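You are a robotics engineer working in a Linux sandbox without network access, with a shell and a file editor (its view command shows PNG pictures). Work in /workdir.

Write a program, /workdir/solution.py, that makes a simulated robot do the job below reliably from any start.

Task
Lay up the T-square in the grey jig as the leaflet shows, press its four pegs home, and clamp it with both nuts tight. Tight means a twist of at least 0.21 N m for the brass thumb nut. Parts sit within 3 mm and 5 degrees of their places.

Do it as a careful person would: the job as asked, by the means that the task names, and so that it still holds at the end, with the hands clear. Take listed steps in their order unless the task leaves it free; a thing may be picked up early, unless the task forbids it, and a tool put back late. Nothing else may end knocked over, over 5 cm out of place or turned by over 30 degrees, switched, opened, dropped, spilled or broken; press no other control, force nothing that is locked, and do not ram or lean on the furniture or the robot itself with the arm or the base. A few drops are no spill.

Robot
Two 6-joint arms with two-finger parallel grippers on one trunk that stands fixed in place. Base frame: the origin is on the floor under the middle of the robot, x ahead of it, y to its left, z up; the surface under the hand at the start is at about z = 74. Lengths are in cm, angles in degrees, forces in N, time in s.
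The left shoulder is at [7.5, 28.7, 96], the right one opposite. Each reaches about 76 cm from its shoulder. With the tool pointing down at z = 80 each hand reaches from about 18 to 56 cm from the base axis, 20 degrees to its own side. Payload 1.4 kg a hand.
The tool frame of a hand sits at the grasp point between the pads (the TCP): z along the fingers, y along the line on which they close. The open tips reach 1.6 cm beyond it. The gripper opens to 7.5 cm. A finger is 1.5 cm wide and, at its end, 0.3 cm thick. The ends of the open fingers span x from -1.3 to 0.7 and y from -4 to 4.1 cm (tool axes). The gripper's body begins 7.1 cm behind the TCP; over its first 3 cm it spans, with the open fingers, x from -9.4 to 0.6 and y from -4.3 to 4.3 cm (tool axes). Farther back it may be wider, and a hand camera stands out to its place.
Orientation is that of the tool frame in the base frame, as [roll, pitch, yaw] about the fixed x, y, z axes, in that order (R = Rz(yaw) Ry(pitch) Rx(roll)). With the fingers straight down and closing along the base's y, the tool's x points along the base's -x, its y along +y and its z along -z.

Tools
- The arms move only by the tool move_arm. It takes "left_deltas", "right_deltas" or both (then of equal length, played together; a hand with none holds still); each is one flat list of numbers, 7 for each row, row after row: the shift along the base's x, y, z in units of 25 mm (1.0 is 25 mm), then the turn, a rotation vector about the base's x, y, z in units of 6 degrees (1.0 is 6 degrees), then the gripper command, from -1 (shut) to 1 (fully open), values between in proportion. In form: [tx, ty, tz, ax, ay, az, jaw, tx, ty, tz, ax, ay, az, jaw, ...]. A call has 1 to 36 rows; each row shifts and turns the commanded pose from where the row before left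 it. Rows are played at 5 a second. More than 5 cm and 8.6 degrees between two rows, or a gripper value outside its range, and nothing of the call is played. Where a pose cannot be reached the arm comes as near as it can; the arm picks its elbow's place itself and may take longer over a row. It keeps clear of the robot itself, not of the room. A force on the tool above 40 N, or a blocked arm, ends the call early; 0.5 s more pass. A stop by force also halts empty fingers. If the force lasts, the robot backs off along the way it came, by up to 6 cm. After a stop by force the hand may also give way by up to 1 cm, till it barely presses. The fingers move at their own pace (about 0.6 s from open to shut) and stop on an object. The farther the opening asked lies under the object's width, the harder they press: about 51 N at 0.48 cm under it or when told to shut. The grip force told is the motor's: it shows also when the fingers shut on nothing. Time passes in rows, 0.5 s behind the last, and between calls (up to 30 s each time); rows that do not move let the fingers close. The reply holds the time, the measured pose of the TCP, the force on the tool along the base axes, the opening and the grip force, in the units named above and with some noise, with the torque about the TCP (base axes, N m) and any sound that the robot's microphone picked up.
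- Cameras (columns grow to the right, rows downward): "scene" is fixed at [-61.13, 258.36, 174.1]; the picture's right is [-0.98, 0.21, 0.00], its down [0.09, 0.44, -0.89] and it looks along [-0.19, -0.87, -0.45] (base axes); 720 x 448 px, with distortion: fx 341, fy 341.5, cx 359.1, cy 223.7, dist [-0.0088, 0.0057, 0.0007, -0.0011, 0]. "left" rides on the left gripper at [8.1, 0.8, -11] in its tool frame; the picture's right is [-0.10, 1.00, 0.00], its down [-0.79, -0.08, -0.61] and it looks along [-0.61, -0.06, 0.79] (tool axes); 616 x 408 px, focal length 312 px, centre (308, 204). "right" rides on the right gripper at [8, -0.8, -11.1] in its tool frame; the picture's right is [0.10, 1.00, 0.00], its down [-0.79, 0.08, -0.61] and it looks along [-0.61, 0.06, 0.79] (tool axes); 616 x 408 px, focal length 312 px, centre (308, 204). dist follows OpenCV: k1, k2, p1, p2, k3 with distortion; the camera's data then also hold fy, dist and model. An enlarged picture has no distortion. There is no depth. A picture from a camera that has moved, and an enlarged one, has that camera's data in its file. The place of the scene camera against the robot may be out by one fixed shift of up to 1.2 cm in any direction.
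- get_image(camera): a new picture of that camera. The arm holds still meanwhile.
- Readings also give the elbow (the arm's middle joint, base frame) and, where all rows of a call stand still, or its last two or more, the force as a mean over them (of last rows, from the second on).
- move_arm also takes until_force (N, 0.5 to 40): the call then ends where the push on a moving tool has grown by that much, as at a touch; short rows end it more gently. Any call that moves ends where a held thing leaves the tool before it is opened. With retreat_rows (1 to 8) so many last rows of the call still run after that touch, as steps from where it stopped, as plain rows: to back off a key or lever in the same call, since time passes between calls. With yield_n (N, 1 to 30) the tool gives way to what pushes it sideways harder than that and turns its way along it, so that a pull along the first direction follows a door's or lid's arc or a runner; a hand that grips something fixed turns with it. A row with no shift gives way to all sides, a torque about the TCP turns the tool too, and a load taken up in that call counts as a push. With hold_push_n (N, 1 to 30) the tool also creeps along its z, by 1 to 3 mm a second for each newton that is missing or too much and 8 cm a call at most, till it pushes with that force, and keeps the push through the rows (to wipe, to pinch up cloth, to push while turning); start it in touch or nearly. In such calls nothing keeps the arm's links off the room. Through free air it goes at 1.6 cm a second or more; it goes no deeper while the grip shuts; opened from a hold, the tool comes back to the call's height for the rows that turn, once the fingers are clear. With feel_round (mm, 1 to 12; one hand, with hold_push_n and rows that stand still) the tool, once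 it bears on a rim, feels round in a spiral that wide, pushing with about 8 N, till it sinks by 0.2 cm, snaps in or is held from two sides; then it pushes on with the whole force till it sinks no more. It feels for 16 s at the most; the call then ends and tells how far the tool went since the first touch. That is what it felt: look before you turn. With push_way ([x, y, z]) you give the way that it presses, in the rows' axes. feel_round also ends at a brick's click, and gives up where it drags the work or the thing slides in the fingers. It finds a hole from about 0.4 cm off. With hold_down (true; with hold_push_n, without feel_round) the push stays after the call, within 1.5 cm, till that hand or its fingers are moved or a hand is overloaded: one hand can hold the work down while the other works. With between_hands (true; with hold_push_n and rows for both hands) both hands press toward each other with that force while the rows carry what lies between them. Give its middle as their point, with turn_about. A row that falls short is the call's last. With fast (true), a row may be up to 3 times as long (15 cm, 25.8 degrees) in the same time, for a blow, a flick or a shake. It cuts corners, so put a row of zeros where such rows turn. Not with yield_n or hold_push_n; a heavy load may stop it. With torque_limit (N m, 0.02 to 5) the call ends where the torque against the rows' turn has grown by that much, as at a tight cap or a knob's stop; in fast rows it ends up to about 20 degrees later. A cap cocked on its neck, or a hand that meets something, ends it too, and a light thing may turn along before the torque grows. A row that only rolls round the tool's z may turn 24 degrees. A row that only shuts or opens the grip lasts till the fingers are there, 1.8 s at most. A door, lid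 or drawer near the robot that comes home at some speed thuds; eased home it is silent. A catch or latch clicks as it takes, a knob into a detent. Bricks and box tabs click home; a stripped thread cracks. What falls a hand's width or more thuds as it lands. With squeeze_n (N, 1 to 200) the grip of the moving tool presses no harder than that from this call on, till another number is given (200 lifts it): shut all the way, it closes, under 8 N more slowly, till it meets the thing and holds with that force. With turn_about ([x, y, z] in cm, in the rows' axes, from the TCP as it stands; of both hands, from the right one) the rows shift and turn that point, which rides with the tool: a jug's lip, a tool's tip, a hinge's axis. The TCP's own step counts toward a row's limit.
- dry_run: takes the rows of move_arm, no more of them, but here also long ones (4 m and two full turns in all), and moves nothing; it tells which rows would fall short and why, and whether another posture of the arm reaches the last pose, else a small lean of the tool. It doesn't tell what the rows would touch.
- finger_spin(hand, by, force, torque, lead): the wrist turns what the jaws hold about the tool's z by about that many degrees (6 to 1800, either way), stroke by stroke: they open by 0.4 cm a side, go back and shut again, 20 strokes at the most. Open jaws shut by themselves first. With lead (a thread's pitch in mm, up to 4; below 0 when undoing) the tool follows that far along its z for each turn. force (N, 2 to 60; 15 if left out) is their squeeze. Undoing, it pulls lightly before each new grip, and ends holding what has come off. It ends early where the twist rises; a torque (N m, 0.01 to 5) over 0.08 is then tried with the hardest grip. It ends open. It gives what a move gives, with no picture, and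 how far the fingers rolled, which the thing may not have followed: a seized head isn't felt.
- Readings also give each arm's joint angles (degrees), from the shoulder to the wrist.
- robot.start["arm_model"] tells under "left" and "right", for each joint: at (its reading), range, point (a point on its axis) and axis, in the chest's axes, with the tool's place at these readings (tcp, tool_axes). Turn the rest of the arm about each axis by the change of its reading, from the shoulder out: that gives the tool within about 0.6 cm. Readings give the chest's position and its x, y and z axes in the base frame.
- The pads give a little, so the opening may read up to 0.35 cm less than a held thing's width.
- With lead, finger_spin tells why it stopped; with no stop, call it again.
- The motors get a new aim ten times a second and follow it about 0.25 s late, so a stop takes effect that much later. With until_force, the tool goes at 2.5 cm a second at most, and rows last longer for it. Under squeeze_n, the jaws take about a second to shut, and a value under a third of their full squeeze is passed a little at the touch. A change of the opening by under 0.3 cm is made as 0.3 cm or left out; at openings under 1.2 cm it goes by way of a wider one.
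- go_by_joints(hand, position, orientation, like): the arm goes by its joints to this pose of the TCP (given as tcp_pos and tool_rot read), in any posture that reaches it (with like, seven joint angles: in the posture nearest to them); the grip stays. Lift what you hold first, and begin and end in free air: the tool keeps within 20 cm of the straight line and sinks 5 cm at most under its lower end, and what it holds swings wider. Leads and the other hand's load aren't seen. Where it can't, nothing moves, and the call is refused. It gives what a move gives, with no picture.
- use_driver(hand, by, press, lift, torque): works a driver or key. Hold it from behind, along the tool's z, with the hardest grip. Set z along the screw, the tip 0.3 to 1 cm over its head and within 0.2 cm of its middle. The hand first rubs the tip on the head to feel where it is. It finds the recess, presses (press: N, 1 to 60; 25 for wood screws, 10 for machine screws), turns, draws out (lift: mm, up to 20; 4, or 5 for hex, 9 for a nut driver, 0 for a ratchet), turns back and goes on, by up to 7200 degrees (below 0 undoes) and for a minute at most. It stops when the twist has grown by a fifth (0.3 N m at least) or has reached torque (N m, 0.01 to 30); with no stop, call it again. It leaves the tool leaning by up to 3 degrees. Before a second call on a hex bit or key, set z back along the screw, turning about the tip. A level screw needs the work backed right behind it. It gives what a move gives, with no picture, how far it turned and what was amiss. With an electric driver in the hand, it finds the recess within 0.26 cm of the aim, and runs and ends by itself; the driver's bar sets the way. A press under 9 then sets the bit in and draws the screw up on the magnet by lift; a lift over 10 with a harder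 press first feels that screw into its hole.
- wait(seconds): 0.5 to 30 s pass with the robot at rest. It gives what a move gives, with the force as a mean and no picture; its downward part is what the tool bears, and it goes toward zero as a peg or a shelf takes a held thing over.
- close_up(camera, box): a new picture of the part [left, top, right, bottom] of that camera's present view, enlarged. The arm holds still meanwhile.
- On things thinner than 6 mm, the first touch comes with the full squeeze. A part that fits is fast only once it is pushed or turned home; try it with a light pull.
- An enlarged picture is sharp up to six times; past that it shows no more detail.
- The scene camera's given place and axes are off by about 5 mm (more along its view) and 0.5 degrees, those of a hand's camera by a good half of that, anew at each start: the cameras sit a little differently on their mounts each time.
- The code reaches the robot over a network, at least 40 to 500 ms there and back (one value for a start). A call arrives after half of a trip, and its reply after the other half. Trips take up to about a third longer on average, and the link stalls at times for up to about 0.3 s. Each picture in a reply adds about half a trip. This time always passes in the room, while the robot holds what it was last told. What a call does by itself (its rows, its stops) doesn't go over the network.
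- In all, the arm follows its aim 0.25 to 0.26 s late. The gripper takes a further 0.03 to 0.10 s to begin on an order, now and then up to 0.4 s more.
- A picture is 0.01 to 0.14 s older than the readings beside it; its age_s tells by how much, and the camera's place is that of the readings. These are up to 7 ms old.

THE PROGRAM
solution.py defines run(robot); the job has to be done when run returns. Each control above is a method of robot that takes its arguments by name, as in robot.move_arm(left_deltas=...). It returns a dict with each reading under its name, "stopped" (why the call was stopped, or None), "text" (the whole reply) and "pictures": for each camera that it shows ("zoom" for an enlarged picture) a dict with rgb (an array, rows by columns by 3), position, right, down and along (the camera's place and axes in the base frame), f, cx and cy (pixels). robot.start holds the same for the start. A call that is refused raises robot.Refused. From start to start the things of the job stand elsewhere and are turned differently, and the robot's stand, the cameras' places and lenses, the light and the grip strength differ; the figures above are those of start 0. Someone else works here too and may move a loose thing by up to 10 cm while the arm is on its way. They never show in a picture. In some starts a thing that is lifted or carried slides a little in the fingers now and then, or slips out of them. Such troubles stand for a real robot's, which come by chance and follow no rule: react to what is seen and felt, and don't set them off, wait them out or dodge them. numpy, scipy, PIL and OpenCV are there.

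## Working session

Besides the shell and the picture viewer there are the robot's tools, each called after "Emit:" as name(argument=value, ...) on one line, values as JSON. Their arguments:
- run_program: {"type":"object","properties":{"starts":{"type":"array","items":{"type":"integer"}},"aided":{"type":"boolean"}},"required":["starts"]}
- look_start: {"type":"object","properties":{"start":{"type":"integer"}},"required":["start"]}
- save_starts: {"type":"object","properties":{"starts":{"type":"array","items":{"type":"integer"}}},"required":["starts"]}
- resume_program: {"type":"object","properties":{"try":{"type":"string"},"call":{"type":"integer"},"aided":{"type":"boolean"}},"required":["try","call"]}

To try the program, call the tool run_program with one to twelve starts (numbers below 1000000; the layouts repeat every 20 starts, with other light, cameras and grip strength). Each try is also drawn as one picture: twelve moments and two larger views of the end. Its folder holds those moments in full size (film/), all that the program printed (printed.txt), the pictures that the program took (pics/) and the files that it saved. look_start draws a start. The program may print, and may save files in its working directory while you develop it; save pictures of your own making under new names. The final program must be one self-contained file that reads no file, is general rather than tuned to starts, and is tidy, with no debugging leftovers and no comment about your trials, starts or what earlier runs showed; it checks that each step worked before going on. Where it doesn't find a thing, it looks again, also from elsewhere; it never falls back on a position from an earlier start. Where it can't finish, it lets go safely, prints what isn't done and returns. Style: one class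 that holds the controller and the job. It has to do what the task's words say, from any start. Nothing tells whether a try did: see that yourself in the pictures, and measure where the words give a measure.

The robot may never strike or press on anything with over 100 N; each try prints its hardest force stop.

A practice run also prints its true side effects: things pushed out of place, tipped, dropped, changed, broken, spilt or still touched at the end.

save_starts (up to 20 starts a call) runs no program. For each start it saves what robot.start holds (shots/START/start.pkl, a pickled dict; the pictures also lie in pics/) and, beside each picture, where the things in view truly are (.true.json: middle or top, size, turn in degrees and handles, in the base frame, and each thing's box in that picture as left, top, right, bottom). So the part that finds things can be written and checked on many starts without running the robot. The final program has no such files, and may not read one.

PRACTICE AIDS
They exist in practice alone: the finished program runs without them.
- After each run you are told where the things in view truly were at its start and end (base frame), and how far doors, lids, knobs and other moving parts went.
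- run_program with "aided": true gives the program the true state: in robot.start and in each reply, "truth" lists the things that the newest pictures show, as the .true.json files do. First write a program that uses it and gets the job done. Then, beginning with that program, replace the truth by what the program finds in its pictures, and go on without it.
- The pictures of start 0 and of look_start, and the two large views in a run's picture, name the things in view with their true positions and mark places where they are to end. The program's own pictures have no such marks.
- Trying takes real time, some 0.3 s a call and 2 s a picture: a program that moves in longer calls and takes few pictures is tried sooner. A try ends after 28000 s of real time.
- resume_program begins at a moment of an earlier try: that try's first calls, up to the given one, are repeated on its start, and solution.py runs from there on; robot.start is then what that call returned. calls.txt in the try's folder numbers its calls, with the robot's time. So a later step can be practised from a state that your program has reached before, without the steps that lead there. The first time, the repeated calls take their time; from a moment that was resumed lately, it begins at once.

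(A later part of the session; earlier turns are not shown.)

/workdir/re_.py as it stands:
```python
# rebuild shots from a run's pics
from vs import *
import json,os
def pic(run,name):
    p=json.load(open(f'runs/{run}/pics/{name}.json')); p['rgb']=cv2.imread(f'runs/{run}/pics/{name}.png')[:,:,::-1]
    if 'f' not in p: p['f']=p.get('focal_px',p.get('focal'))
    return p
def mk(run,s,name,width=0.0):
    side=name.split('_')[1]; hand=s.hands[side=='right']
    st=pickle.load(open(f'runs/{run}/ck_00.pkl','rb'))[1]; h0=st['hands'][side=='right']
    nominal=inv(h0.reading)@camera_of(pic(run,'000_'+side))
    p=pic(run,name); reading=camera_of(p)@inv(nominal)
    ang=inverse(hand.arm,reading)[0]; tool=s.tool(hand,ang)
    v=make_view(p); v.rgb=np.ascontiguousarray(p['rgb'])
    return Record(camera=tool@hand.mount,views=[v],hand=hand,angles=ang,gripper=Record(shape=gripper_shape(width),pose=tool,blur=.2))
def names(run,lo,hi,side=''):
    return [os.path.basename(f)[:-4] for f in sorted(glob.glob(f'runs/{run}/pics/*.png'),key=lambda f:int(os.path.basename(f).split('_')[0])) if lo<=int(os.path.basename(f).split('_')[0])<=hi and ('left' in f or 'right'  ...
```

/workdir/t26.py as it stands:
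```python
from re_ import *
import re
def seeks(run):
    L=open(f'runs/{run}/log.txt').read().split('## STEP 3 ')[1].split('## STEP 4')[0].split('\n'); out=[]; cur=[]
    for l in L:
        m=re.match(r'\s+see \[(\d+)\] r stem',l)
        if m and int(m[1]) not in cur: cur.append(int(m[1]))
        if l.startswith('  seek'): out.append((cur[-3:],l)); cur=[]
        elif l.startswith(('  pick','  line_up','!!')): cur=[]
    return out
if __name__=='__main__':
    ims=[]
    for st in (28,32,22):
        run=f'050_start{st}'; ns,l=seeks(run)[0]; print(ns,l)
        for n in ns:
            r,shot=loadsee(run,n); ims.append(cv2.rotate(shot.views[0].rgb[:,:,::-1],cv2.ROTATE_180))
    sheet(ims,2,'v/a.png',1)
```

```bash
cd /workdir; cat src/h_*.py
```

```text
    # ------------------------------------------------------------ laying up

    def every(self, kind):
        return [part for part in self.parts if part.kind == kind]

    def next_part(self, kind, seat):
        """The part of this kind that is in a hand, or else the loose one nearest to the seat."""
        loose = [part for part in self.every(kind) if part.seat is None]
        return min(loose, key=lambda part: norm((part.pose - self.jig.pose @ seat)[:3, 3])
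                   * all(hand.held is not part for hand in self.hands))

    def fetch(self, part, seat, watched=False):
        """Gets a part into a hand, while the other hand stands back or watches the seat.

        Returns the hand, and the seat turned to suit its grip.
        """
        hand = next((hand for hand in self.hands if hand.held is part), None)
        if hand and part.lost:
            try:
                self.see_held(hand, self.look(hand))
            except RuntimeError:
                self.put_back(hand)
        if hand is None or hand.held is None:
            if part.lost:
                self.seek(part)
            merit, hand, grip, part.pose = self.choose_grip(part, seat)
            if merit < 0.1:
                raise RuntimeError(f"no hand can take the {part.kind} to its place")
        if watched:
            self.watch(self.other(hand), seat[:3, 3] + 2 * Z)
        else:
            self.park(self.other(hand))
        if hand.held is None:
            self.pick(hand, part, grip)
        return hand, inv(self.jig.pose) @ self.best_turn(hand, part, self.jig.pose @ seat, inv(hand.grip), 0.8)[1]

    def off_seat(self, part, seat, marks):
        """How far the part's marks lie beside their places, and how far above them, at the most."""
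        misses = apply(inv(self.jig.pose) @ part.pose, marks) - apply(seat, marks)
        return norm(misses[:, :2], axis=1).max(), misses[:, 2].max()

    def insert(self, hand, seat, mouth, marks):
        """Lines the held part up over guides that begin at the height of mouth, and lowers it to a seat."""
        part, depth = hand.held, mouth - 0.07 - seat[2, 3]
        way = self.line_up(hand, shift(z=depth) @ seat, marks, 0.055)
        goal = shift(z=-depth) @ self.tool(hand, hand.angles + way * np.eye(6)[SHOULDER])
        self.dip(hand, way, np.clip(depth, 0.4, 0.8))
        if depth > 1:
            self.see_work(hand, marks)
            if self.off_seat(part, seat, marks)[1] > depth - 0.15:
                raise RuntimeError(f"the {part.kind} stands on the edge of its place")
            goal = self.jig.pose @ seat @ inv(hand.grip)
        self.press(hand, goal, -3 * Z, 0.25)
        self.see_work(hand, marks)
        if self.off_seat(part, seat, marks)[1] > 0.32:
            raise RuntimeError(f"the {part.kind} does not lie flat in its place")

    def see_laid(self, shot, part, seat, reach):
        """Measures where a part lies in the jig, near a seat and at its height. Returns that pose."""
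        known, part.seat, part.pose = part.seat, None, self.jig.pose @ seat
        try:
            self.see_jig(shot)
            part.pose = self.jig.pose @ seat
            self.see_loose(shot, part, reach, 0.02)
        finally:
            part.seat = known
        found = inv(self.jig.pose) @ part.pose
        return flat(*found[:2, 3], seat[2, 3], yaw_of(found))

    def count_in(self, part, seat):
        """From now on the part belongs to the jig and moves with it."""
        part.seat, part.pose = seat, self.jig.pose @ seat

    def lay(self, kind, seat, mouth, marks, slack=0.25):
        """Lays a part at a seat in the jig, and sees that it lies there after letting go."""
        part, marks = self.next_part(kind, seat), np.outer(marks, X)
        hand, seat = self.fetch(part, seat)
        self.insert(hand, seat, mouth, marks)
        self.release(hand)
        for shot in self.second_looks(hand, part.pose[:3, 3], *[apply(part.pose, mark + AROUND) for mark in marks]):
            with contextlib.suppress(RuntimeError):
                found = self.see_laid(shot, part, seat, slack + 0.3)
                if self.off_seat(part, seat, marks)[0] < slack:
                    return self.count_in(part, seat if kind == "nut" else found)
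        raise RuntimeError(f"the {kind} is not in its place")

    def draw_jig(self):
        """Draws the jig nearer, since its far stud lies beyond the reach of both hands."""
        head = self.jig.home @ shift(y=HEAD)
        self.slide_jig(shift(-np.clip(head[0, 3] - 46, 0, 7)) @ head @ turn(Z, -9) @ shift(y=-HEAD))

    def rake(self, stem):
        """Hooks the shut finger tips behind the stem's tail and swings it about its head, toward the robot."""
        hand = self.nearest_hand(apply(stem.pose, TAIL * X))
        near = np.sign(apply(inv(stem.pose), hand.arm.points[0])[1])
        board = np.clip(apply(stem.pose, 8.4 * X)[2] - BATTEN, self.floor, self.floor + 0.5)
        hand.jaw = -1.0
        self.park(self.other(hand))

        def swung(degrees):
            head = flat(*apply(stem.pose, 8.4 * X)[:2], board + BATTEN, yaw_of(stem.pose) - near * degrees)
            return head @ turn(Y, -2.3) @ shift(-8.4)

        swings, grip = np.arange(-15, 45), tipped((-13, 0, 0.05), 0, 34)
        eases = np.array([self.ease(hand, stem, swung(swing), grip, 5.6) for swing in swings])
        swing = swings[eases > eases.max() - 0.3].mean()
        if swing > 0:
            tips = [apply(stem.pose, (-11, -near * behind, -0.35)) for behind in (4.0, 3.8, 3.6, 3.4)]
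            end, push = apply(swung(swing), (-11, -near * 2.3, -0.6)), 0 * Z
        else:   # too near for a hook: the tips drag it back by its top
            tips, end, push = [apply(stem.pose, (-12, 0, 0.5))], apply(swung(swing), (-12, 0, 0.5)), -7 * Z
        starts = [self.solve(hand, self.steepest(hand, tip, 8 * near)) for tip in tips]
        first = next((angles for angles, room in starts if room > 7), starts[-1][0])
        last = self.solve(hand, self.steepest(hand, end, 8 * near, room=20))[0]
        self.route(hand, self.tool(hand, self.raised(hand, first, 3)))
        self.dip(hand, (first - hand.angles)[SHOULDER], 0)
        self.play((hand, self.lead(hand, np.linspace(first, last, 24)[1:], 1.5 * unit(end - tips[0]) + push)), hold=2)
        self.relax(hand)
        self.rise(hand, 3)
        stem.pose = swung(swing)
        self.seek(stem)

    def lay_stem(self):
        """Lays the stem in the jig a little short of its stop, holding it by its tail."""
        stem, seat = self.every("stem")[0], shift(y=-2) @ STEM_SEAT
        if not any(hand.held for hand in self.hands):
            self.seek(stem)
            for enough in (0.6, 0.6, 0.5, 0.35, 0.2):
                if self.choose_grip(stem, seat)[0] > enough:
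                    break
                self.rake(stem)
        self.lay("stem", seat, FENCE, (-11, -2), slack=0.6)

    def see_stem(self, hand, seat):
        """Measures the stem, which is expected at a seat, against the jig."""
        stem, head = self.every("stem")[0], apply(self.jig.pose, (0, HEAD, 4))
        self.count_in(stem, seat)
        self.route(hand, self.steepest(hand, head, -20 * hand.aside, shift(2, 0, -6)))
        shot = self.look(hand, apply(self.jig.pose, grid((-8, 8), (HEAD - 3, HEAD + 3), [4])))
        self.count_in(stem, self.see_laid(shot, stem, seat, 2.2))

    def push_stem_home(self):
        """Pushes the stem by its tail end against the stop at the head."""
        stem, hand = self.every("stem")[0], self.nearest_hand(apply(self.jig.pose, TAIL * Y))
        for beyond in (1.7, 2.1, 2.5):
            tail, short = stem.seat[1, 3] - 14, STEM_SEAT[1, 3] - stem.seat[1, 3]
            self.shove(hand, self.jig.pose @ tipped((0, tail - 2, 2.7), 90, 33), (short + beyond) * self.jig.pose[:3, 1])
            self.see_stem(hand, shift(y=short) @ stem.seat)
            if stem.seat[1, 3] > STEM_SEAT[1, 3] - 0.1:
                return
        raise RuntimeError("the stem does not lie against its stop")

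    def lay_filler(self, side):
        """Pushes the stem's head out of the bay on this side (1: the far one), and lays a filler there."""
        stem, hand = self.every("stem")[0], self.nearest_hand(apply(self.jig.pose, TAIL * Y))
        for attempt in range(4):
            inside, edge = side * apply(stem.seat, 12 * X)[0], apply(stem.seat, (8, -1.9 * side, 0))[0]
            if inside < (-0.15 if side > 0 else 0.1) or any(one.held for one in self.hands):
                return self.lay("filler", shift(4.75 if side > 0 else -4.81, HEAD, 3.55), FENCE, (-2.85, 2.85))
            start, way = (edge + 1.3, inside + 1.0) if side > 0 else (edge - 2.0, inside + 1.7)
            self.shove(hand, self.jig.pose @ tipped((start, 7, 2.8), 0, 30), -side * (way + 0.3 * attempt) * self.jig.pose[:3, 0])
            self.see_stem(hand, STEM_SEAT)
        raise RuntimeError("the stem lies in the filler's way")

    def peg_seat(self, bore):
        """The seat of a peg, under the hole in the red cheek that is nearest to this place along the head."""
        holes = apply(self.every("red cheek")[0].seat, np.outer(BORES, X))
        return shift(*holes[np.abs(holes[:, 0] - bore).argmin(), :2], PEG_HOME)

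    def drive(self, hand):
        """Presses the held peg down ever harder, until it is heard to snap home, and lets go."""
        for force in range(7, 32, 4):
            if "snap" not in self.heard:
                self.play((hand, [hand.angles + self.effort(hand, hand.angles, -force * Z)]), hold=3)
        self.release(hand)

    def set_peg(self, bore):
        """Sets a peg into its hole, with the other hand watching from the side, and presses it down."""
        marks, peg = np.zeros((1, 3)), self.next_part("peg", self.peg_seat(bore))
        hand, seat = self.fetch(peg, shift(z=0.3) @ self.peg_seat(bore), watched=True)
        seat, self.heard = shift(z=-0.3) @ seat, ""
        self.dip(hand, self.line_up(hand, shift(z=STACK - 0.05 - PEG_HOME) @ seat, marks, 0.04, self.other(hand)), 0.8)
        self.see_jig(self.look(hand, box_of(peg, 2)))
        if self.off_seat(peg, seat, marks)[1] > 1.6:
            raise RuntimeError("the peg stands on the edge of its hole")
        self.press(hand, self.jig.pose @ shift(z=0.6) @ seat @ inv(hand.grip), -3 * Z, 0.25)
        self.off_seat(peg, seat, marks)
        self.drive(hand)
        self.count_in(peg, seat)

    def see_proud(self, hand, part):
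        """How far a peg or a nut stands above its seat."""
        for shot in self.second_looks(hand, part.pose[:3, 3], box_of(part, 2)):
            with contextlib.suppress(RuntimeError):
                self.see_jig(shot)
                return self.see_height(shot, part)
        raise RuntimeError(f"the {part.kind} is not at its place")

    def check_peg(self, bore):
        """Sees that a peg is home, and grips and presses it again while it is not."""
        peg = min(self.every("peg"), key=lambda peg: norm((peg.pose - self.jig.pose @ self.peg_seat(bore))[:3, 3]))
        hand = min(self.hands, key=lambda hand: norm((self.tool(hand) - peg.pose)[:3, 3]))
        for _ in range(3):
            proud = self.see_proud(hand, peg)
            if proud < (0.25 if "snap" in self.heard else 0.12):
                return
            _, hand, grip, where = self.choose_grip(placed(peg, shift(z=proud) @ peg.pose), shift(z=0.3) @ peg.seat)
            self.park(self.other(hand))
            hand.jaw, self.heard, hold = 2.6 / 3.75 - 1, "", inv(self.jig.pose) @ where @ grip
            self.route(hand, shift(z=2.5) @ self.jig.pose @ hold)
            self.see_jig(self.look(hand, box_of(peg, 2)))
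            self.travel(hand, self.jig.pose @ hold, step=0.8)
            self.grasp(hand, peg, self.jig.pose @ hold)
            self.drive(hand)
        raise RuntimeError("the peg does not go home")

    # ------------------------------------------------------------ clamping

    def nut_on(self, side):
        return max(self.every("nut"), key=lambda nut: side * nut.seat[0, 3])

    def choose_stroke(self, nut):
        """The hand, its first pose in the nut's frame, and the degrees of the longest easy stroke."""
        choices = []
        for hand in self.hands:
            headings = bearing(hand.arm, nut.pose[:3, 3]) - yaw_of(nut.pose) + span(90, 7.5)
            for tilt in range(14, 44, 4):
                grip = tipped((tilt / 60 - 0.8, 0, 0.75), 0, tilt)
                easy = [heading for heading in headings if self.ease(hand, nut, nut.pose @ turn(Z, heading), grip, 4.9) > 0.7]
                sweep = (len(easy) - 1) // 4 * 30
                if sweep > 0:
                    choices.append((sweep + 5 * hand.aside - 0.1 * tilt, hand, turn(Z, np.mean(easy) + sweep / 2) @ grip, sweep))
        if not choices:
            raise RuntimeError("no hand can turn the nut")
        return max(choices, key=lambda choice: choice[0])[1:]

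    def see_nut(self, hand, nut):
        """Shifts the jig to where a look at this nut puts it."""
        expected = nut.pose
        try:
            self.see_loose(self.look(hand, box_of(nut, 1)), nut, 0.8)
        finally:
            self.jig.lost = nut.lost
        self.put_jig(shift(*(nut.pose - expected)[:3, 3]) @ self.jig.pose)

    def swing(self, hand, nut, first, angles, **options):
        """Takes the tool round a nut, through these clockwise angles from its first pose."""
        path = [hand.angles]
        for angle in angles:
            path.append(self.solve(hand, nut.pose @ turn(Z, -angle) @ first, path[-1])[0])
        return self.play((hand, self.lead(hand, np.array(path[1:]))), **options)

    def work_nut(self, nut, squeeze, stroke):
        """Grips a nut again and again for a stroke, until stroke(hand, first pose, degrees) says enough."""
        hand, first, sweep = self.choose_stroke(nut)
        self.park(self.other(hand))
        hand.jaw = 4.9 / 3.75 - 1
        self.route(hand, shift(z=2.5) @ nut.pose @ first)
        self.see_nut(hand, nut)
        self.travel(hand, nut.pose @ first, step=0.8)
        for count in itertools.count(1):
            if nut.turned > 1.6 * FREE_RUN:
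                raise RuntimeError("the nut does not come down on the bar")
            want = self.solve(hand, nut.pose @ first, hand.angles)[0]
            self.settle(hand, want, self.leverage(hand, want, [nut.pose[:3, 3]], (0.6, 0.6, 1), 2), 0.24)
            self.set_jaw(0, hand, squeeze=squeeze)
            if not 2.5 < hand.width < 3.1:
                raise RuntimeError("the nut is not between the fingers")
            before = self.tool(hand)
            try:
                enough = stroke(hand, first, sweep)
            finally:
                made = -wrap(yaw_of(self.tool(hand) @ inv(before)) + 90) + 90
                nut.turned += made
                nut.seat[2, 3] = max(NUT_START - nut.turned / 360 * PITCH, NUT_HOME - 0.05)
                self.put_jig(self.jig.pose)
            self.anchor(hand, hand.angles)
            self.set_jaw(4.9, hand)
            if enough:
                break
            self.swing(hand, nut, first, np.linspace(made, 0, int(abs(made) / 15) + 3)[1:], fast=True)
            if count % 6 == 0:
                self.see_nut(hand, nut)
        self.rise(hand, 2.5)
        return hand

    def run_down(self, side, degrees=np.inf):
        """Spins a nut down in a light grip, until it has made so many degrees in all or is snug."""
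        nut = self.nut_on(side)

        def stroke(hand, first, sweep):
            left = degrees - nut.turned
            sweep = np.clip(left, 15, sweep)
            if nut.turned + sweep < FREE_RUN - 150:
                return self.swing(hand, nut, first, np.arange(15, sweep + 1, 15), fast=True)
            return self.swing(hand, nut, first, np.arange(7.5, sweep + 1, 7.5), torque_limit=0.13) or left < sweep + 15

        self.work_nut(nut, 10, stroke)

    def tighten(self, side):
        """Turns a nut on in a hard grip, by small steps, until the wrist reads the full twist."""
        nut = self.nut_on(side)

        def stroke(hand, first, sweep):
            angle, step = wrap(yaw_of(nut.pose @ first @ inv(self.tool(hand)))), 1.0
            while angle < sweep and hand.torque[2] < TIGHT:
                angle, before = angle + step, self.tool(hand)
                self.swing(hand, nut, first, [angle])
                step = min(step + 1, 3) if yaw_of(before @ inv(self.tool(hand))) > 0.7 * step else 1.0
            return hand.torque[2] >= TIGHT

        hand = self.work_nut(nut, 200, stroke)
        if nut.seat[2, 3] + self.see_proud(hand, nut) > NUT_HOME + 0.3:
            raise RuntimeError("the nut is not down on the bar")

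    def return_jig(self):
        if norm(gap(self.jig.home, self.jig.pose)[:2]) > 1.2:
            self.slide_jig(self.jig.home)

    # ------------------------------------------------------------ the job as a whole

    def steps(self):
        """Each step in words, its method and that method's arguments, in the leaflet's order."""
        return [("find the jig and the parts", self.find_things),
                ("draw the jig within reach", self.draw_jig),
                ("lay the dark cheek", self.lay, "dark cheek", shift(0, HEAD, BED), FENCE, (-7.2, 7.2)),
                ("lay the stem", self.lay_stem),
                ("push the stem to its stop", self.push_stem_home),
                ("lay the far filler", self.lay_filler, 1),
                ("lay the near filler", self.lay_filler, -1),
                ("lay the red cheek", self.lay, "red cheek", shift(0, HEAD, 4.05), FENCE, (-7.2, 7.2)),
                *[step for number, bore in enumerate(BORES[::-1], 1) for step in (
                    (f"set peg {number} in", self.set_peg, bore), (f"press peg {number} home", self.check_peg, bore))],
                ("lay the bar", self.lay, "bar", shift(0, HEAD, STACK), STUD_TOP, (-STUD, STUD)),
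                ("set the far nut on", self.lay, "nut", shift(STUD, HEAD, NUT_START), STUD_TOP, [0]),
                ("set the near nut on", self.lay, "nut", shift(-STUD, HEAD, NUT_START), STUD_TOP, [0]),
                ("run the far nut down", self.run_down, 1, FREE_RUN),
                ("run the near nut down snug", self.run_down, -1),
                ("make the far nut snug", self.run_down, 1),
                ("tighten the far nut", self.tighten, 1),
                ("tighten the near nut", self.tighten, -1)]

    def regroup(self):
        """After a mishap: lets go of all but a carried part, lifts the hands and finds the jig again."""
        for hand in self.hands:
            self.anchor(hand, hand.angles)
            if hand.held and hand.width < hand.held.size[1] - 0.5:
                hand.held.lost, hand.held = True, None
            if not hand.held and hand.jaw == -1 and hand.width > 0.3:
                self.set_jaw(hand.width + 1.2, hand)
            if self.tool(hand)[2, 3] < self.floor + 11:
                self.rise(hand, 3.5)
        if self.jig.lost:
            self.seek_jig()

    def attempt(self, name, step, *arguments):
        """Does a step, and after a mishap tries it again. Returns whether it is done."""
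        for count in range(TRIES):
            try:
                if count:
                    self.regroup()
                step(*arguments)
                return True
            except (RuntimeError, ValueError, self.robot.Refused) as mishap:
                print(f"While trying to {name}: {mishap}.")
        return False

    def clear_hands(self):
        self.regroup()
        for hand in self.hands:
            if hand.held:
                self.put_back(hand)
        for hand in self.hands:
            self.park(hand)

    def run(self):
        for hand in self.hands:
            self.find_mount(hand)
        undone = self.steps()
        while undone and self.attempt(*undone[0]):
            undone.pop(0)
        undone = [step[0] for step in undone]
        closing = [("put down what the hands hold", self.clear_hands)] * bool(undone)
        closing += [("slide the jig back", self.return_jig)] * (self.jig.home is not None)
        undone += [step[0] for step in closing + [("take the hands away", self.clear_hands)] if not self.attempt(*step)]
        print("Not done: " + "; ".join(undone) + "." if undone else "The T-square is laid up, pegged and clamped.")


def run(robot):
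    TSquareJob(robot).run()
```

```bash
cd /workdir; cat devhook.py common.py off.py; cat t28.py; cat vs.py
```

```text
import pickle, time, sys, base64, os
np.set_printoptions(precision=2,suppress=True,linewidth=170)
DEG=np.array([1,1,1,57.3,57.3,57.3])
class Tap:
    def __init__(s,robot,n=0): s.r=robot; s.start=robot.start; s.n=n; s.Refused=robot.Refused
    def __getattr__(s,name):
        def f(**k):
            try: r=getattr(s.r,name)(**k)
            except s.Refused as e: log('   [refused]',s.n,name,e); raise
            s.n+=1
            if r.get('stopped'): log('   [stop]',s.n,r['stopped'])
            for key in r:
                if 'reach' in key: log('   [reach]',s.n,key,r[key])
            snd=[l for l in r['text'].split('\n') if 'sound' in l.lower() or 'heard' in l.lower() or 'micro' in l.lower()]
            if snd: log('   [snd]',s.n,snd)
            return r
        return f
_LOG=open('log.txt','w')
def log(*a): print(*a,file=_LOG,flush=True)
_mv=make_view
def make_view(p):
    v=_mv(p); v.rgb=p['rgb']; return v
_al=align
METS=[]
def align(*a,**k):
    r=_al(*a,**k); METS.append(r[1:]); return r
_tr=TSquareJob.track
DUMP=True
def _track(s,shots,things,pivot,spread,shifts):
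    METS.clear()
    met,m=_tr(s,shots,things,pivot,spread,shifts)
    log(f'   see {[x.n for x in shots]} {shots[0].hand.side[0]} {things[0].kind} {met:.2f}/{len(METS)//2}',None if m is None else untwist(inv(pivot)@m@pivot)*DEG)
    for shot in shots if DUMP else []:
        fn=f'see_{shot.n:04d}.pkl'
        rec=pickle.load(open(fn,'rb')) if os.path.exists(fn) else dict(side=shot.hand.side,width=shot.hand.width,tool=shot.gripper.pose,views=[(cv2.imencode('.jpg',v.rgb,[1,95])[1],v.focal,v.centre) for v in shot.views],fits=[])
        sc=s.scene()
        rec['camera']=shot.camera
        rec['fits'].append(dict(camera=shot.camera,grippers=[(h.width,s.tool(h)) for h in s.hands],shots=[x.n for x in shots],scene=[(t.kind,t.pose) for t in sc],things=[[i for i,t in enumerate(sc) if t is u][0] for u in things],move=m,pivot=pivot,spread=spread,shifts=shifts.astype('float16'),met=met))
        pickle.dump(rec,open(fn,'wb'))
    return met,m
TSquareJob.track=_track
_lk=TSquareJob.look
def _look(s,*a):
    shot=_lk(s,*a); shot.n=s.robot.n; return shot
TSquareJob.look=_look
def checkpoint(s,name):
    st={k:v for k,v in vars(s).items() if k not in('robot','reply')}
    pickle.dump((s.robot.n,st),open(f'ck_{name}.pkl','wb')); log('== checkpoint',name,'call',s.robot.n,'t',s.reply['t'])
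def begin(robot):
    if STATE is None: return TSquareJob(Tap(robot))
    n,st=pickle.loads(base64.b64decode(STATE)); s=TSquareJob.__new__(TSquareJob); vars(s).update(st); s.robot=Tap(robot,n); s.reply=robot.start; s.heard=''
    for t in s.parts:
        new=make_part(t.kind)
        for k,v in vars(new).items():
            if k in('shape','size','holes','period') or not hasattr(t,k): setattr(t,k,v)
    s.jig.shape=jig_shape()
    return s
def verbose(*names):
    for name in names:
        def mk(name,f):
            def g(s,*a,**k):
                n,t=s.robot.n,s.reply['t']; r=f(s,*a,**k); log(f'  {name} calls {n}-{s.robot.n} {s.reply["t"]-t:.0f}s',*([r] if isinstance(r,(float,bool,np.bool_)) else [])); return r
            return g
        setattr(TSquareJob,name,mk(name,getattr(TSquareJob,name)))
verbose('pick','line_up','slide_jig')
_os=TSquareJob.off_seat
def _off(s,p,seat,marks):
    r=_os(s,p,seat,marks); log('  off_seat',p.kind,np.array(r),untwist(inv(s.jig.pose@seat)@p.pose)*DEG); return r
TSquareJob.off_seat=_off
_cg=TSquareJob.choose_grip
def _cgr(s,p,seat):
    r=_cg(s,p,seat); log('  grip',p.kind,round(r[0],2),r[1].side,apply(r[2],[.66,0,1.6]),round(180-lean_of(r[2])),'at',r[3][:3,3],round(yaw_of(r[3]))); return r
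TSquareJob.choose_grip=_cgr

_se=search
def search(shots,screens,thing,plane,area,count):
    r=_se(shots,screens,thing,plane,area,count); log('   search',thing.kind,[(round(float(m),2),w[:3,3].round(1).tolist(),round(yaw_of(w))) for m,w in r]); return r
_sp=search_pegs
def search_pegs(*a):
    r=_sp(*a); log('   search pegs',[(round(float(m),2),w[:3,3].round(1).tolist()) for m,w in r]); return r
_pl2=TSquareJob.play
def pl(s,*p,**k):
    _pl2(s,*p,**k); h=p[0][0]; log('    play',s.robot.n,apply(inv(s.jig.pose)@s.tool(h),[.66,0,1.6]),h.force,h.torque,h.width)
def loud(on=True): TSquareJob.play=pl if on else _pl2
def err(s,part,seat): return untwist(inv(s.jig.pose@seat)@part.pose)*DEG
def check(s,R,*parts):
    head=apply(s.jig.pose,[0,HEAD,4])
    s.route(R,s.steepest(R,head,-20*R.aside,shift(2,0,-6)))
    shot=s.look(R,apply(s.jig.pose,grid((-8,8),(HEAD-3,HEAD+3),[4]))); s.see_jig(shot)
    for p in parts:
        s.see_loose(shot,p,0.8,3); p.seat=inv(s.jig.pose)@p.pose; log('  IN JIG',p.kind,untwist(p.seat)*DEG,apply(p.seat,[14,0,0]) if p.kind=='stem' else '')
def kinds(s,k): return [p for p in s.parts if p.kind==k]
import pickle,glob,sys,time
exec(compile(''.join(open(f).read() for f in sorted(glob.glob('/workdir/src/[a-h]_*.py'))),'all','exec'))
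from show import sheet
np.set_printoptions(precision=2,suppress=True,linewidth=170)
DEG=np.array([1,1,1,57.3,57.3,57.3])
def load(fn):
    n,st=pickle.load(open(fn,'rb')); s=TSquareJob.__new__(TSquareJob); vars(s).update(st); return s
def part_of(s,k,i=0): return [p for p in s.parts if p.kind==k][i]
from t27 import *
import sys
for st in map(int,sys.argv[1].split(',')):
    run=f'050_start{st}'
    for ns,l in seeks(run)[:6:2]:
        print(st,l.split('->')[1])
        for n in ns:
            s,shot,stem,f=setup(run,n); stem.shape=make_part('stem').shape
            exp=stem.pose; others=[t for t in s.scene() if t is not stem]; t0=time.time()
            planes=[flat(*exp[:2,3],s.floor+lv) for lv in (.2,BATTEN+.2)]; area=np.outer((1,1),(-1,1))*26
            finds=sorted((search([shot],others,stem,pl,area,1)[0] for pl in planes),key=lambda o:-o[0])
            met,w=s.see_lying(shot,stem,[w for m,w in finds if m>finds[0][0]-.15])
            print('    ',n,round(met,2),w[:3,3],round(yaw_of(w),1),untwist(inv(levelled(w))@w)[3:5]*57.3,round(depth(s,shot,stem,w)[0],2))
# python vs.py RUN n1,n2[:view] cols scale [raw]
from off import *
_sh={}
def shp(k):
    if k not in _sh: _sh[k]=jig_shape() if k=='jig' else socket_shape() if k=='socket' else make_part(k).shape
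    return _sh[k]
def loadsee(run,n):
    d=run if '_' in run else glob.glob(f'runs/{int(run):03d}_*')[0][5:]
    r=pickle.load(open(f'runs/{d}/see_{n:04d}.pkl','rb'))
    views=[]
    for b,f,c in r['views']:
        rgb=cv2.imdecode(b,1); v=make_view(dict(rgb=rgb,f=f,cx=c[0],cy=c[1])); v.rgb=rgb; views.append(v)
    shot=Record(camera=r['camera'],views=views,gripper=Record(shape=gripper_shape(round(r['width'],2)),pose=r['tool'],blur=.2))
    return r,shot
def overlay(shot,v,things,others,scale=1):
    im=cv2.resize((255*(v.rgb[:,:,::-1]/255.)**.75).astype('uint8'),None,fx=scale,fy=scale,interpolation=cv2.INTER_CUBIC)
    cols=((0,255,0),(255,0,255),(0,255,255),(255,255,0),(0,0,255))
    for i,t in enumerate(things):
        P,_=outline(t,shot.camera[:3,3],others); P=apply(inv(shot.camera),P)
        for a,b in pixels(v,P[P[:,2]>1]):
            if abs(a)+abs(b)<3000: cv2.circle(im,(int(((a+.5)*scale-.5)*16),int(((b+.5)*scale-.5)*16)),14,cols[i%5],-1,cv2.LINE_AA,4)
    return cv2.rotate(im,cv2.ROTATE_180)
if __name__=='__main__':
    ims=[];sc=float(sys.argv[4])
    for a in sys.argv[2].split(','):
        n,_,vi=a.partition(':'); r,shot=loadsee(sys.argv[1],int(n))
        scene=[Record(kind=k,shape=shp(k),pose=p) for k,p in r['fits'][-1]['scene']]; th=[]
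        for f in r['fits']:
            for i in f['things']:
                scene[i].pose=r['camera']@inv(f.get('camera',r['camera']))@(np.eye(4) if f['move'] is None else f['move'])@f['scene'][i][1]; th.append(scene[i])
        scene+=[Record(shape=gripper_shape(round(w,2)),pose=p) for w,p in f.get('grippers',[])]
        for k in ([int(c) for c in vi] if vi else range(len(shot.views))):
            im=overlay(shot,shot.views[k],th if len(sys.argv)<6 else [],scene+[shot.gripper],sc); cv2.putText(im,f'{n}:{k}',(5,20),0,.6,(0,255,0),2); ims.append(im)
    sheet(ims,int(sys.argv[3]),'v/a.png',1)
```

```bash
cd /workdir; cp -r src src_ctx8a; cat t27.py; cat t31.py; grep -h "see \[" runs/048_start21/log.txt | awk '{print $(4), $(5), $(6)}' | head -0; grep -h "   see " runs/048_start21/log.txt | sed 's/.*\] \([lr]\) //' | head -0; grep "   see " runs/048_start21/log.txt | awk -F'] ' '{print $2}' | awk '{k=$2; if($3 ~ /^cheek/){k=$2"_"$3; v=$4}else{v=$3}; split(v,a,"/"); s[k]=s[k]" "a[1]} END{for(k in s) print k, s[k]}'
```

```text
from t26 import *
def setup(run,n):
    s=load(f'runs/{run}/ck_03.pkl'); r,shot=loadsee(run,n); f=max(r['fits'],key=lambda f:f['met'])
    for t,(k,p) in zip(s.scene(),f['scene']): t.pose=p
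    stem=part_of(s,'stem'); G=[Record(shape=gripper_shape(round(w,2)),pose=p,blur=.2) for w,p in f['grippers']]
    s.gripper=lambda h:G[h is s.hands[1]]
    stem.pose=f['move']@stem.pose
    return s,shot,stem,f
def depth(s,shot,part,where):
    th=placed(part,where); eye=shot.camera[:3,3]; view=shot.views[0]
    points,along=outline(th,eye,[shot.gripper]); cross=np.abs(along@where[:3,0])<0.8
    field=edge_field(view,cover(shot,view,[shot.gripper]),1.0)
    g=grid(span(1.5,0.07),span(3.5,0.1)); shifts=g@np.array([where[:3,0],unit(where[:3,3]-eye)])
    m=scan(shot,view,field,points[cross],along[cross],shifts)+scan(shot,view,field,*thin(points[~cross],along[~cross],100),shifts)
    return m.max(),shift(*shifts[m.argmax()])@where
if __name__=='__main__':
  for st in (20,22,23,24,25,26,27,28,29,30,31,32):
    run=f'050_start{st}'; ns,l=seeks(run)[0]; print(l)
    for n in ns:
        s,shot,stem,f=setup(run,n); w0=stem.pose
        m,w=depth(s,shot,stem,w0); stem.pose=w
        met,mv=s.track([shot],[stem],w,(1,1,1,.6,.6,3),np.zeros((1,3)))
        w2=mv@w
        print('    ',st,n,round(f['met'],2),w0[:3,3],round(yaw_of(w0),1),'|',round(m,2),w[:3,3],'|',round(met,2),w2[:3,3],round(yaw_of(w2),1),round(lean_of(w2),1))
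from re_ import *
import sys
# re-run recorded fits with the present track
def refit(run,n,f):
    s=TSquareJob.__new__(TSquareJob); shots=[]
    for k in f['shots']:
        r,shot=loadsee(run,k); shots.append(shot)
    if len(shots)==1: shots[0].camera=f['camera']
    scene=[Record(kind=k,shape=shp(k),pose=p) for k,p in f['scene']]
    s.scene=lambda:list(scene); s.hands=[Record(shape=gripper_shape(round(w,2)),pose=p,blur=.2) for w,p in f['grippers']]; s.gripper=lambda h:h
    return s.track(shots,[scene[i] for i in f['things']],f['pivot'],f['spread'],f['shifts'].astype(float))
if __name__=='__main__':
  for run in sys.argv[1:]:
    cnt=0;t0=time.time()
    for fn in sorted(glob.glob(f'runs/{run}/see_*.pkl')):
        r=pickle.load(open(fn,'rb'))
        for f in r['fits']:
            if f['spread'][0]==1 or f['move'] is None or len(f['shots'])>1: continue
            met,mv=refit(run,0,f); cnt+=1
            a,b=(untwist(inv(f['pivot'])@m@f['pivot'])*DEG for m in (f['move'],mv))
            if norm(a[:3]-b[:3])>0.12: print(run,f['shots'],f['scene'][f['things'][0]][0],round(f['met'],2),a[:3],'->',round(met,2),b[:3])
    print(run,cnt,round(time.time()-t0))
nut  0.74 0.79 0.69 0.78 0.78 0.79 0.79 0.78 0.72 0.78 0.77 0.84 0.85 0.83 0.84 0.87 0.87 0.88 0.89 0.87 0.88 0.87 0.82 0.90 0.90 0.85 0.83
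red_cheek  0.92 0.90 0.92 0.91 0.91 0.91 0.92 0.92
dark_cheek  0.89 0.90 0.92 0.91 0.89 0.90 0.89 0.89
filler  0.71 0.74 0.69 0.80 0.82 0.81 0.84 0.88 0.76 0.73 0.73 0.78 0.79 0.78 0.72 0.80 0.77 0.71 0.86
peg  0.70 0.84 0.82 0.85 0.84 0.84 0.67 0.73 0.78 0.77 0.84 0.82 0.81 0.81 0.71 0.69 0.79 0.73 0.83 0.80 0.80 0.81 0.72 0.70 0.79 0.74 0.84 0.84 0.68
jig  0.79 0.72 0.79 0.82 0.80 0.77 0.78 0.82 0.69 0.69 0.69 0.69 0.69 0.67 0.75 0.74 0.75 0.74 0.75 0.79 0.74 0.74 0.75 0.74 0.73 0.77 0.74 0.68 0.77 0.85 0.85 0.85 0.86 0.85 0.75 0.78 0.75 0.78 0.75 0.77 0.74 0.72 0.73 0.80 0.73 0.80 0.71 0.80 0.72 0.80 0.72 0.71 0.73 0.79 0.70 0.81 0.71 0.81 0.70 0.80 0.70 0.71 0.78 0.79 0.77 0.79 0.72 0.75 0.85 0.84 0.83 0.82 0.78 0.80 0.74 0.68 0.70 0.70 0.71 0.75 0.75 0.75 0.73 0.75 0.71 0.77 0.71 0.75
bar  0.88 0.76 0.86 0.91 0.91 0.91 0.91 0.88 0.89
stem  0.78 0.87 0.85 0.83 0.89 0.89 0.89 0.89 0.91 0.89 0.86 0.88
```

```bash
cd /workdir; grep -h -E "lying|seek|search|MISHAP" runs/051_start27/log.txt | cut -c1-170; echo; grep -h -E "lying|seek|search|MISHAP" runs/051_start21/log.txt | cut -c1-170
```

```text
   search stem [(0.8, [71.1, -9.2, 75.8], 88)]
   search bar [(0.88, [58.6, 14.2, 75.8], 178)]
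   search dark cheek [(1.0, [55.9, 30.0, 75.8], 0), (0.86, [55.8, 22.2, 75.8], 177)]
   search filler [(0.89, [66.7, -31.5, 75.8], 0), (0.87, [66.4, -39.5, 75.8], 0)]
   search nut [(1.02, [48.6, -30.8, 74.9], 0), (0.98, [48.3, -38.7, 74.9], 0)]
   search pegs [(1.58, [57.2, -29.8, 74.9]), (1.54, [56.8, -38.6, 74.9]), (1.52, [57.0, -34.2, 74.9]), (1.37, [56.8, -43.0, 74.9])]
   search stem [(0.64, [72.5, -7.9, 75.1], 88)]
   search stem [(0.7, [71.5, -8.9, 76.0], 87)]
   lying 98 stem 0.62 [71.49 -9.03 76.02] 88.0 [ 0.37 -0.58]
  seek stem [71.1  -9.15 75.8 ] 88.0 -> [71.49 -9.03 76.02] 88.0 0.7
   search stem [(0.81, [70.7, -6.5, 75.1], 55)]
   search stem [(0.79, [69.3, -7.3, 76.0], 55)]
   search stem [(0.86, [68.9, -8.0, 75.8], 57)]
   lying 107 stem 0.63 [69.06 -8.07 75.74] 57.5 [ 0.27 -3.12]
  seek stem [67.72 -7.98 75.76] 61.0 -> [69.06 -8.07 75.74] 57.5 3.1
!! MISHAP 168 RuntimeError('the stem is not in its place') ['lay_stem', 'lay']
   search stem [(0.3, [23.4, 9.8, 75.1], -116)]
   search stem [(0.38, [69.4, 10.4, 76.0], -89)]
   lying 173 stem 0.61 [69.79 11.21 78.64] -88.4 [-34.91   1.52]
  seek stem [ 45.45 -10.43  78.45] 78.7 -> [69.79 11.21 78.64] -88.4 34.9
   search stem [(0.48, [88.7, 16.0, 75.1], -180)]
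   search stem [(0.56, [76.4, 4.0, 76.0], -95)]
   search stem [(0.51, [76.9, 4.0, 76.4], -93)]
   lying 184 stem 0.34 [77.6   3.9  76.41] -93.5 [30.49 -1.07]
   search stem [(0.47, [77.8, 3.4, 75.1], -96)]
   search stem [(0.53, [77.3, 4.1, 76.0], -99)]
   search stem [(0.52, [76.2, 5.2, 76.3], -98)]
   lying 187 stem 0.35 [75.79  4.94 76.28] -94.4 [-27.67  -1.5 ]
   search stem [(0.48, [89.2, -13.4, 75.1], 164)]
   search stem [(0.51, [76.6, 4.3, 76.0], -97)]
   search stem [(0.5, [77.1, 3.9, 76.4], -93)]
   lying 190 stem 0.39 [77.01  3.17 74.77] -94.5 [-25.08  -3.28]
!! MISHAP 190 RuntimeError('the stem was not found') ['lay_stem', '_rake', 'g', 'rake', '_seek', 'seek']
   search stem [(0.52, [88.7, 16.4, 75.1], -180)]
   search stem [(0.54, [76.4, 4.3, 76.0], -95)]
   search stem [(0.51, [60.8, 36.7, 74.9], 177)]
   lying 195 stem 0.39 [74.65  4.09 76.56] -93.8 [-23.7   -0.19]
   search stem [(0.47, [77.6, -7.6, 75.1], 90)]
   search stem [(0.52, [76.4, 4.4, 76.0], -95)]
   search stem [(0.53, [77.2, 4.4, 76.4], -93)]
   lying 198 stem 0.34 [76.39  4.65 75.8 ] -93.2 [-27.55  -0.7 ]
   search stem [(0.46, [89.5, -10.1, 75.1], 177)]
   search stem [(0.47, [76.6, 4.3, 76.0], -97)]
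   search stem [(0.44, [76.1, 4.4, 76.4], -100)]
   lying 201 stem 0.28 [77.4   3.08 74.8 ] -90.9 [-14.57   1.42]
!! MISHAP 201 RuntimeError('the stem was not found') ['lay_stem', '_seek', 'seek']
   search stem [(0.47, [88.7, 16.4, 75.1], -180)]
   search stem [(0.52, [76.6, 4.4, 76.0], -95)]
   search stem [(0.53, [77.0, 4.3, 76.4], -92)]
   lying 206 stem 0.4 [75.94  4.27 75.74] -91.7 [-20.88   0.12]
   search stem [(0.47, [89.8, -10.6, 75.1], 176)]
   search stem [(0.49, [76.7, 4.4, 76.0], -96)]
   search stem [(0.54, [77.2, 4.4, 76.4], -93)]
   lying 209 stem 0.31 [76.09  4.37 76.39] -93.9 [-36.7   -1.52]
   search stem [(0.46, [89.6, -10.1, 75.1], 177)]
   search stem [(0.46, [77.6, 3.5, 76.0], -91)]
   search stem [(0.46, [77.1, 4.2, 76.4], -93)]
   lying 212 stem 0.17 [75.64  2.23 76.15] -87.3 [-21.31   0.67]
!! MISHAP 212 RuntimeError('the stem was not found') ['lay_stem', '_seek', 'seek']
   search stem [(0.47, [88.7, 16.3, 75.1], -180)]
   search stem [(0.55, [76.6, 4.3, 76.0], -95)]
   search stem [(0.52, [77.0, 4.3, 76.4], -92)]
   lying 217 stem 0.35 [75.43  4.06 76.27] -91.3 [-21.94   0.73]
   search stem [(0.46, [77.6, -7.3, 75.1], 90)]
   search stem [(0.51, [76.6, 4.4, 76.0], -95)]
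   search stem [(0.52, [77.2, 4.4, 76.4], -93)]
   lying 220 stem 0.37 [76.53  4.69 75.73] -93.2 [-27.72  -0.75]
   search stem [(0.48, [89.6, -10.1, 75.1], 177)]
   search stem [(0.47, [76.7, 4.3, 76.0], -97)]
   search stem [(0.45, [77.3, 4.1, 76.4], -93)]
   lying 223 stem 0.38 [78.13  1.96 73.99] -93.2 [-19.04  -0.17]
!! MISHAP 223 RuntimeError('the stem was not found') ['lay_stem', '_seek', 'seek']
   search red cheek [(1.01, [57.0, 30.5, 75.1], 177)]
   search red cheek [(1.08, [56.1, 30.4, 76.0], 177)]
   lying 226 red cheek 0.67 [56.32 30.41 75.93] 177.8 [-0.03 -0.09]
  seek red cheek [49.91 24.76 75.8 ] 0.0 -> [56.32 30.41 75.93] 177.8 0.1
   search bar [(0.36, [59.0, 14.3, 75.1], 179)]
   search bar [(0.35, [58.3, 14.7, 76.0], 179)]
   lying 229 bar 0.55 [58.98 14.17 75.45] 177.9 [0.06 1.07]
  seek bar [51.91 18.55 75.8 ] 177.8 -> [58.98 14.17 75.45] 177.9 1.1
   search filler [(0.83, [67.2, -40.0, 75.1], 0)]
   search filler [(0.84, [66.4, -39.7, 76.0], 0)]
   lying 234 filler 0.52 [ 67.08 -39.91  75.36] -1.8 [-0.16 -0.71]
  seek filler [ 63.43 -32.04  75.8 ] 0.0 -> [ 67.08 -39.91  75.36] -1.8 0.7
   search nut [(1.05, [47.9, -38.9, 75.1], 0)]
   search nut [(1.06, [47.1, -38.9, 76.0], 0)]
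   lying 237 nut 0.66 [ 48.18 -38.83  74.88] 0.0 [-0.01  1.89]
  seek nut [ 45.74 -46.28  74.9 ] 0.0 -> [ 48.18 -38.83  74.88] 0.0 1.9

   search stem [(0.7, [70.5, -7.1, 75.8], 89)]
   search bar [(0.87, [57.3, 15.9, 75.8], 179)]
   search dark cheek [(1.06, [54.1, 31.6, 75.8], 0), (0.96, [54.3, 23.7, 75.8], 0)]
   search filler [(0.85, [67.0, -29.6, 75.8], 0), (0.82, [67.0, -37.5, 75.8], 0)]
   search nut [(1.03, [48.9, -29.4, 74.9], 0), (0.97, [48.9, -37.4, 74.9], 0)]
   search pegs [(1.52, [57.4, -32.6, 74.9]), (1.51, [57.4, -37.0, 74.9]), (1.49, [57.4, -28.0, 74.9]), (1.32, [57.6, -41.4, 74.9])]
!! MISHAP 56 RuntimeError('a move ended early: stopped in row 6 (left hand): the held thing left the tool; the commanded pose is now the measured one') ['lay', 'insert', 
   search dark cheek [(0.79, [54.7, 23.8, 75.1], 177)]
   search dark cheek [(0.78, [54.1, 23.8, 76.0], 177)]
   lying 62 dark cheek 0.45 [54.42 23.81 75.43] 177.5 [-0.    0.12]
   search dark cheek [(0.9, [54.4, 23.7, 75.1], 177)]
   search dark cheek [(0.93, [54.0, 24.0, 76.0], 177)]
   lying 65 dark cheek 0.64 [54.32 23.79 75.43] 177.7 [ 0.02 -0.08]
  seek dark cheek [55.88 22.72 84.15] -0.7 -> [54.32 23.79 75.43] 177.7 0.1
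   search stem [(0.58, [71.5, -6.1, 75.1], 89)]
   search stem [(0.65, [70.4, -7.1, 76.0], 89)]
   lying 121 stem 0.62 [70.81 -7.01 75.77] 89.8 [ 0.33 -0.13]
  seek stem [70.5  -7.05 75.8 ] 89.0 -> [70.81 -7.01 75.77] 89.8 0.4
   search stem [(0.71, [69.7, -4.5, 75.1], 59)]
   search stem [(0.69, [68.4, -5.3, 76.0], 59)]
   search stem [(0.74, [68.6, -5.8, 75.5], 60)]
   lying 130 stem 0.61 [68.5  -5.86 75.62] 61.3 [ 0.06 -2.96]
  seek stem [67.07 -6.11 75.46] 63.3 -> [68.5  -5.86 75.62] 61.3 3.0
   search red cheek [(0.87, [54.5, 32.0, 75.1], 0)]
   search red cheek [(0.87, [53.8, 31.7, 76.0], 0)]
   lying 197 red cheek 0.69 [54.31 31.87 75.68] -0.4 [0.02 0.27]
  seek red cheek [49.81 24.93 75.8 ] 0.0 -> [54.31 31.87 75.68] -0.4 0.3
   search bar [(0.71, [57.6, 16.0, 75.1], 0)]
   search bar [(0.7, [57.2, 16.1, 76.0], 0)]
   lying 200 bar 0.61 [57.36 15.99 75.67] -0.4 [0.02 0.16]
  seek bar [50.99 10.98 75.8 ] 179.0 -> [57.36 15.99 75.67] -0.4 0.2
   search filler [(0.47, [64.3, -29.4, 75.1], 0)]
   search filler [(0.52, [75.0, -22.7, 76.0], 80)]
   lying 205 filler 0.51 [ 67.05 -29.42  75.62] -0.2 [0.   0.04]
  seek filler [ 60.43 -25.07  75.8 ] 0.0 -> [ 67.05 -29.42  75.62] -0.2 0.0
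   search nut [(0.97, [48.4, -29.7, 75.1], 0)]
   search nut [(0.96, [47.3, -29.8, 76.0], 0)]
   lying 208 nut 0.6 [ 48.73 -29.66  74.92] -0.1 [-0.01  0.07]
  seek nut [ 41.11 -31.24  74.9 ] 0.0 -> [ 48.73 -29.66  74.92] -0.1 0.1
```

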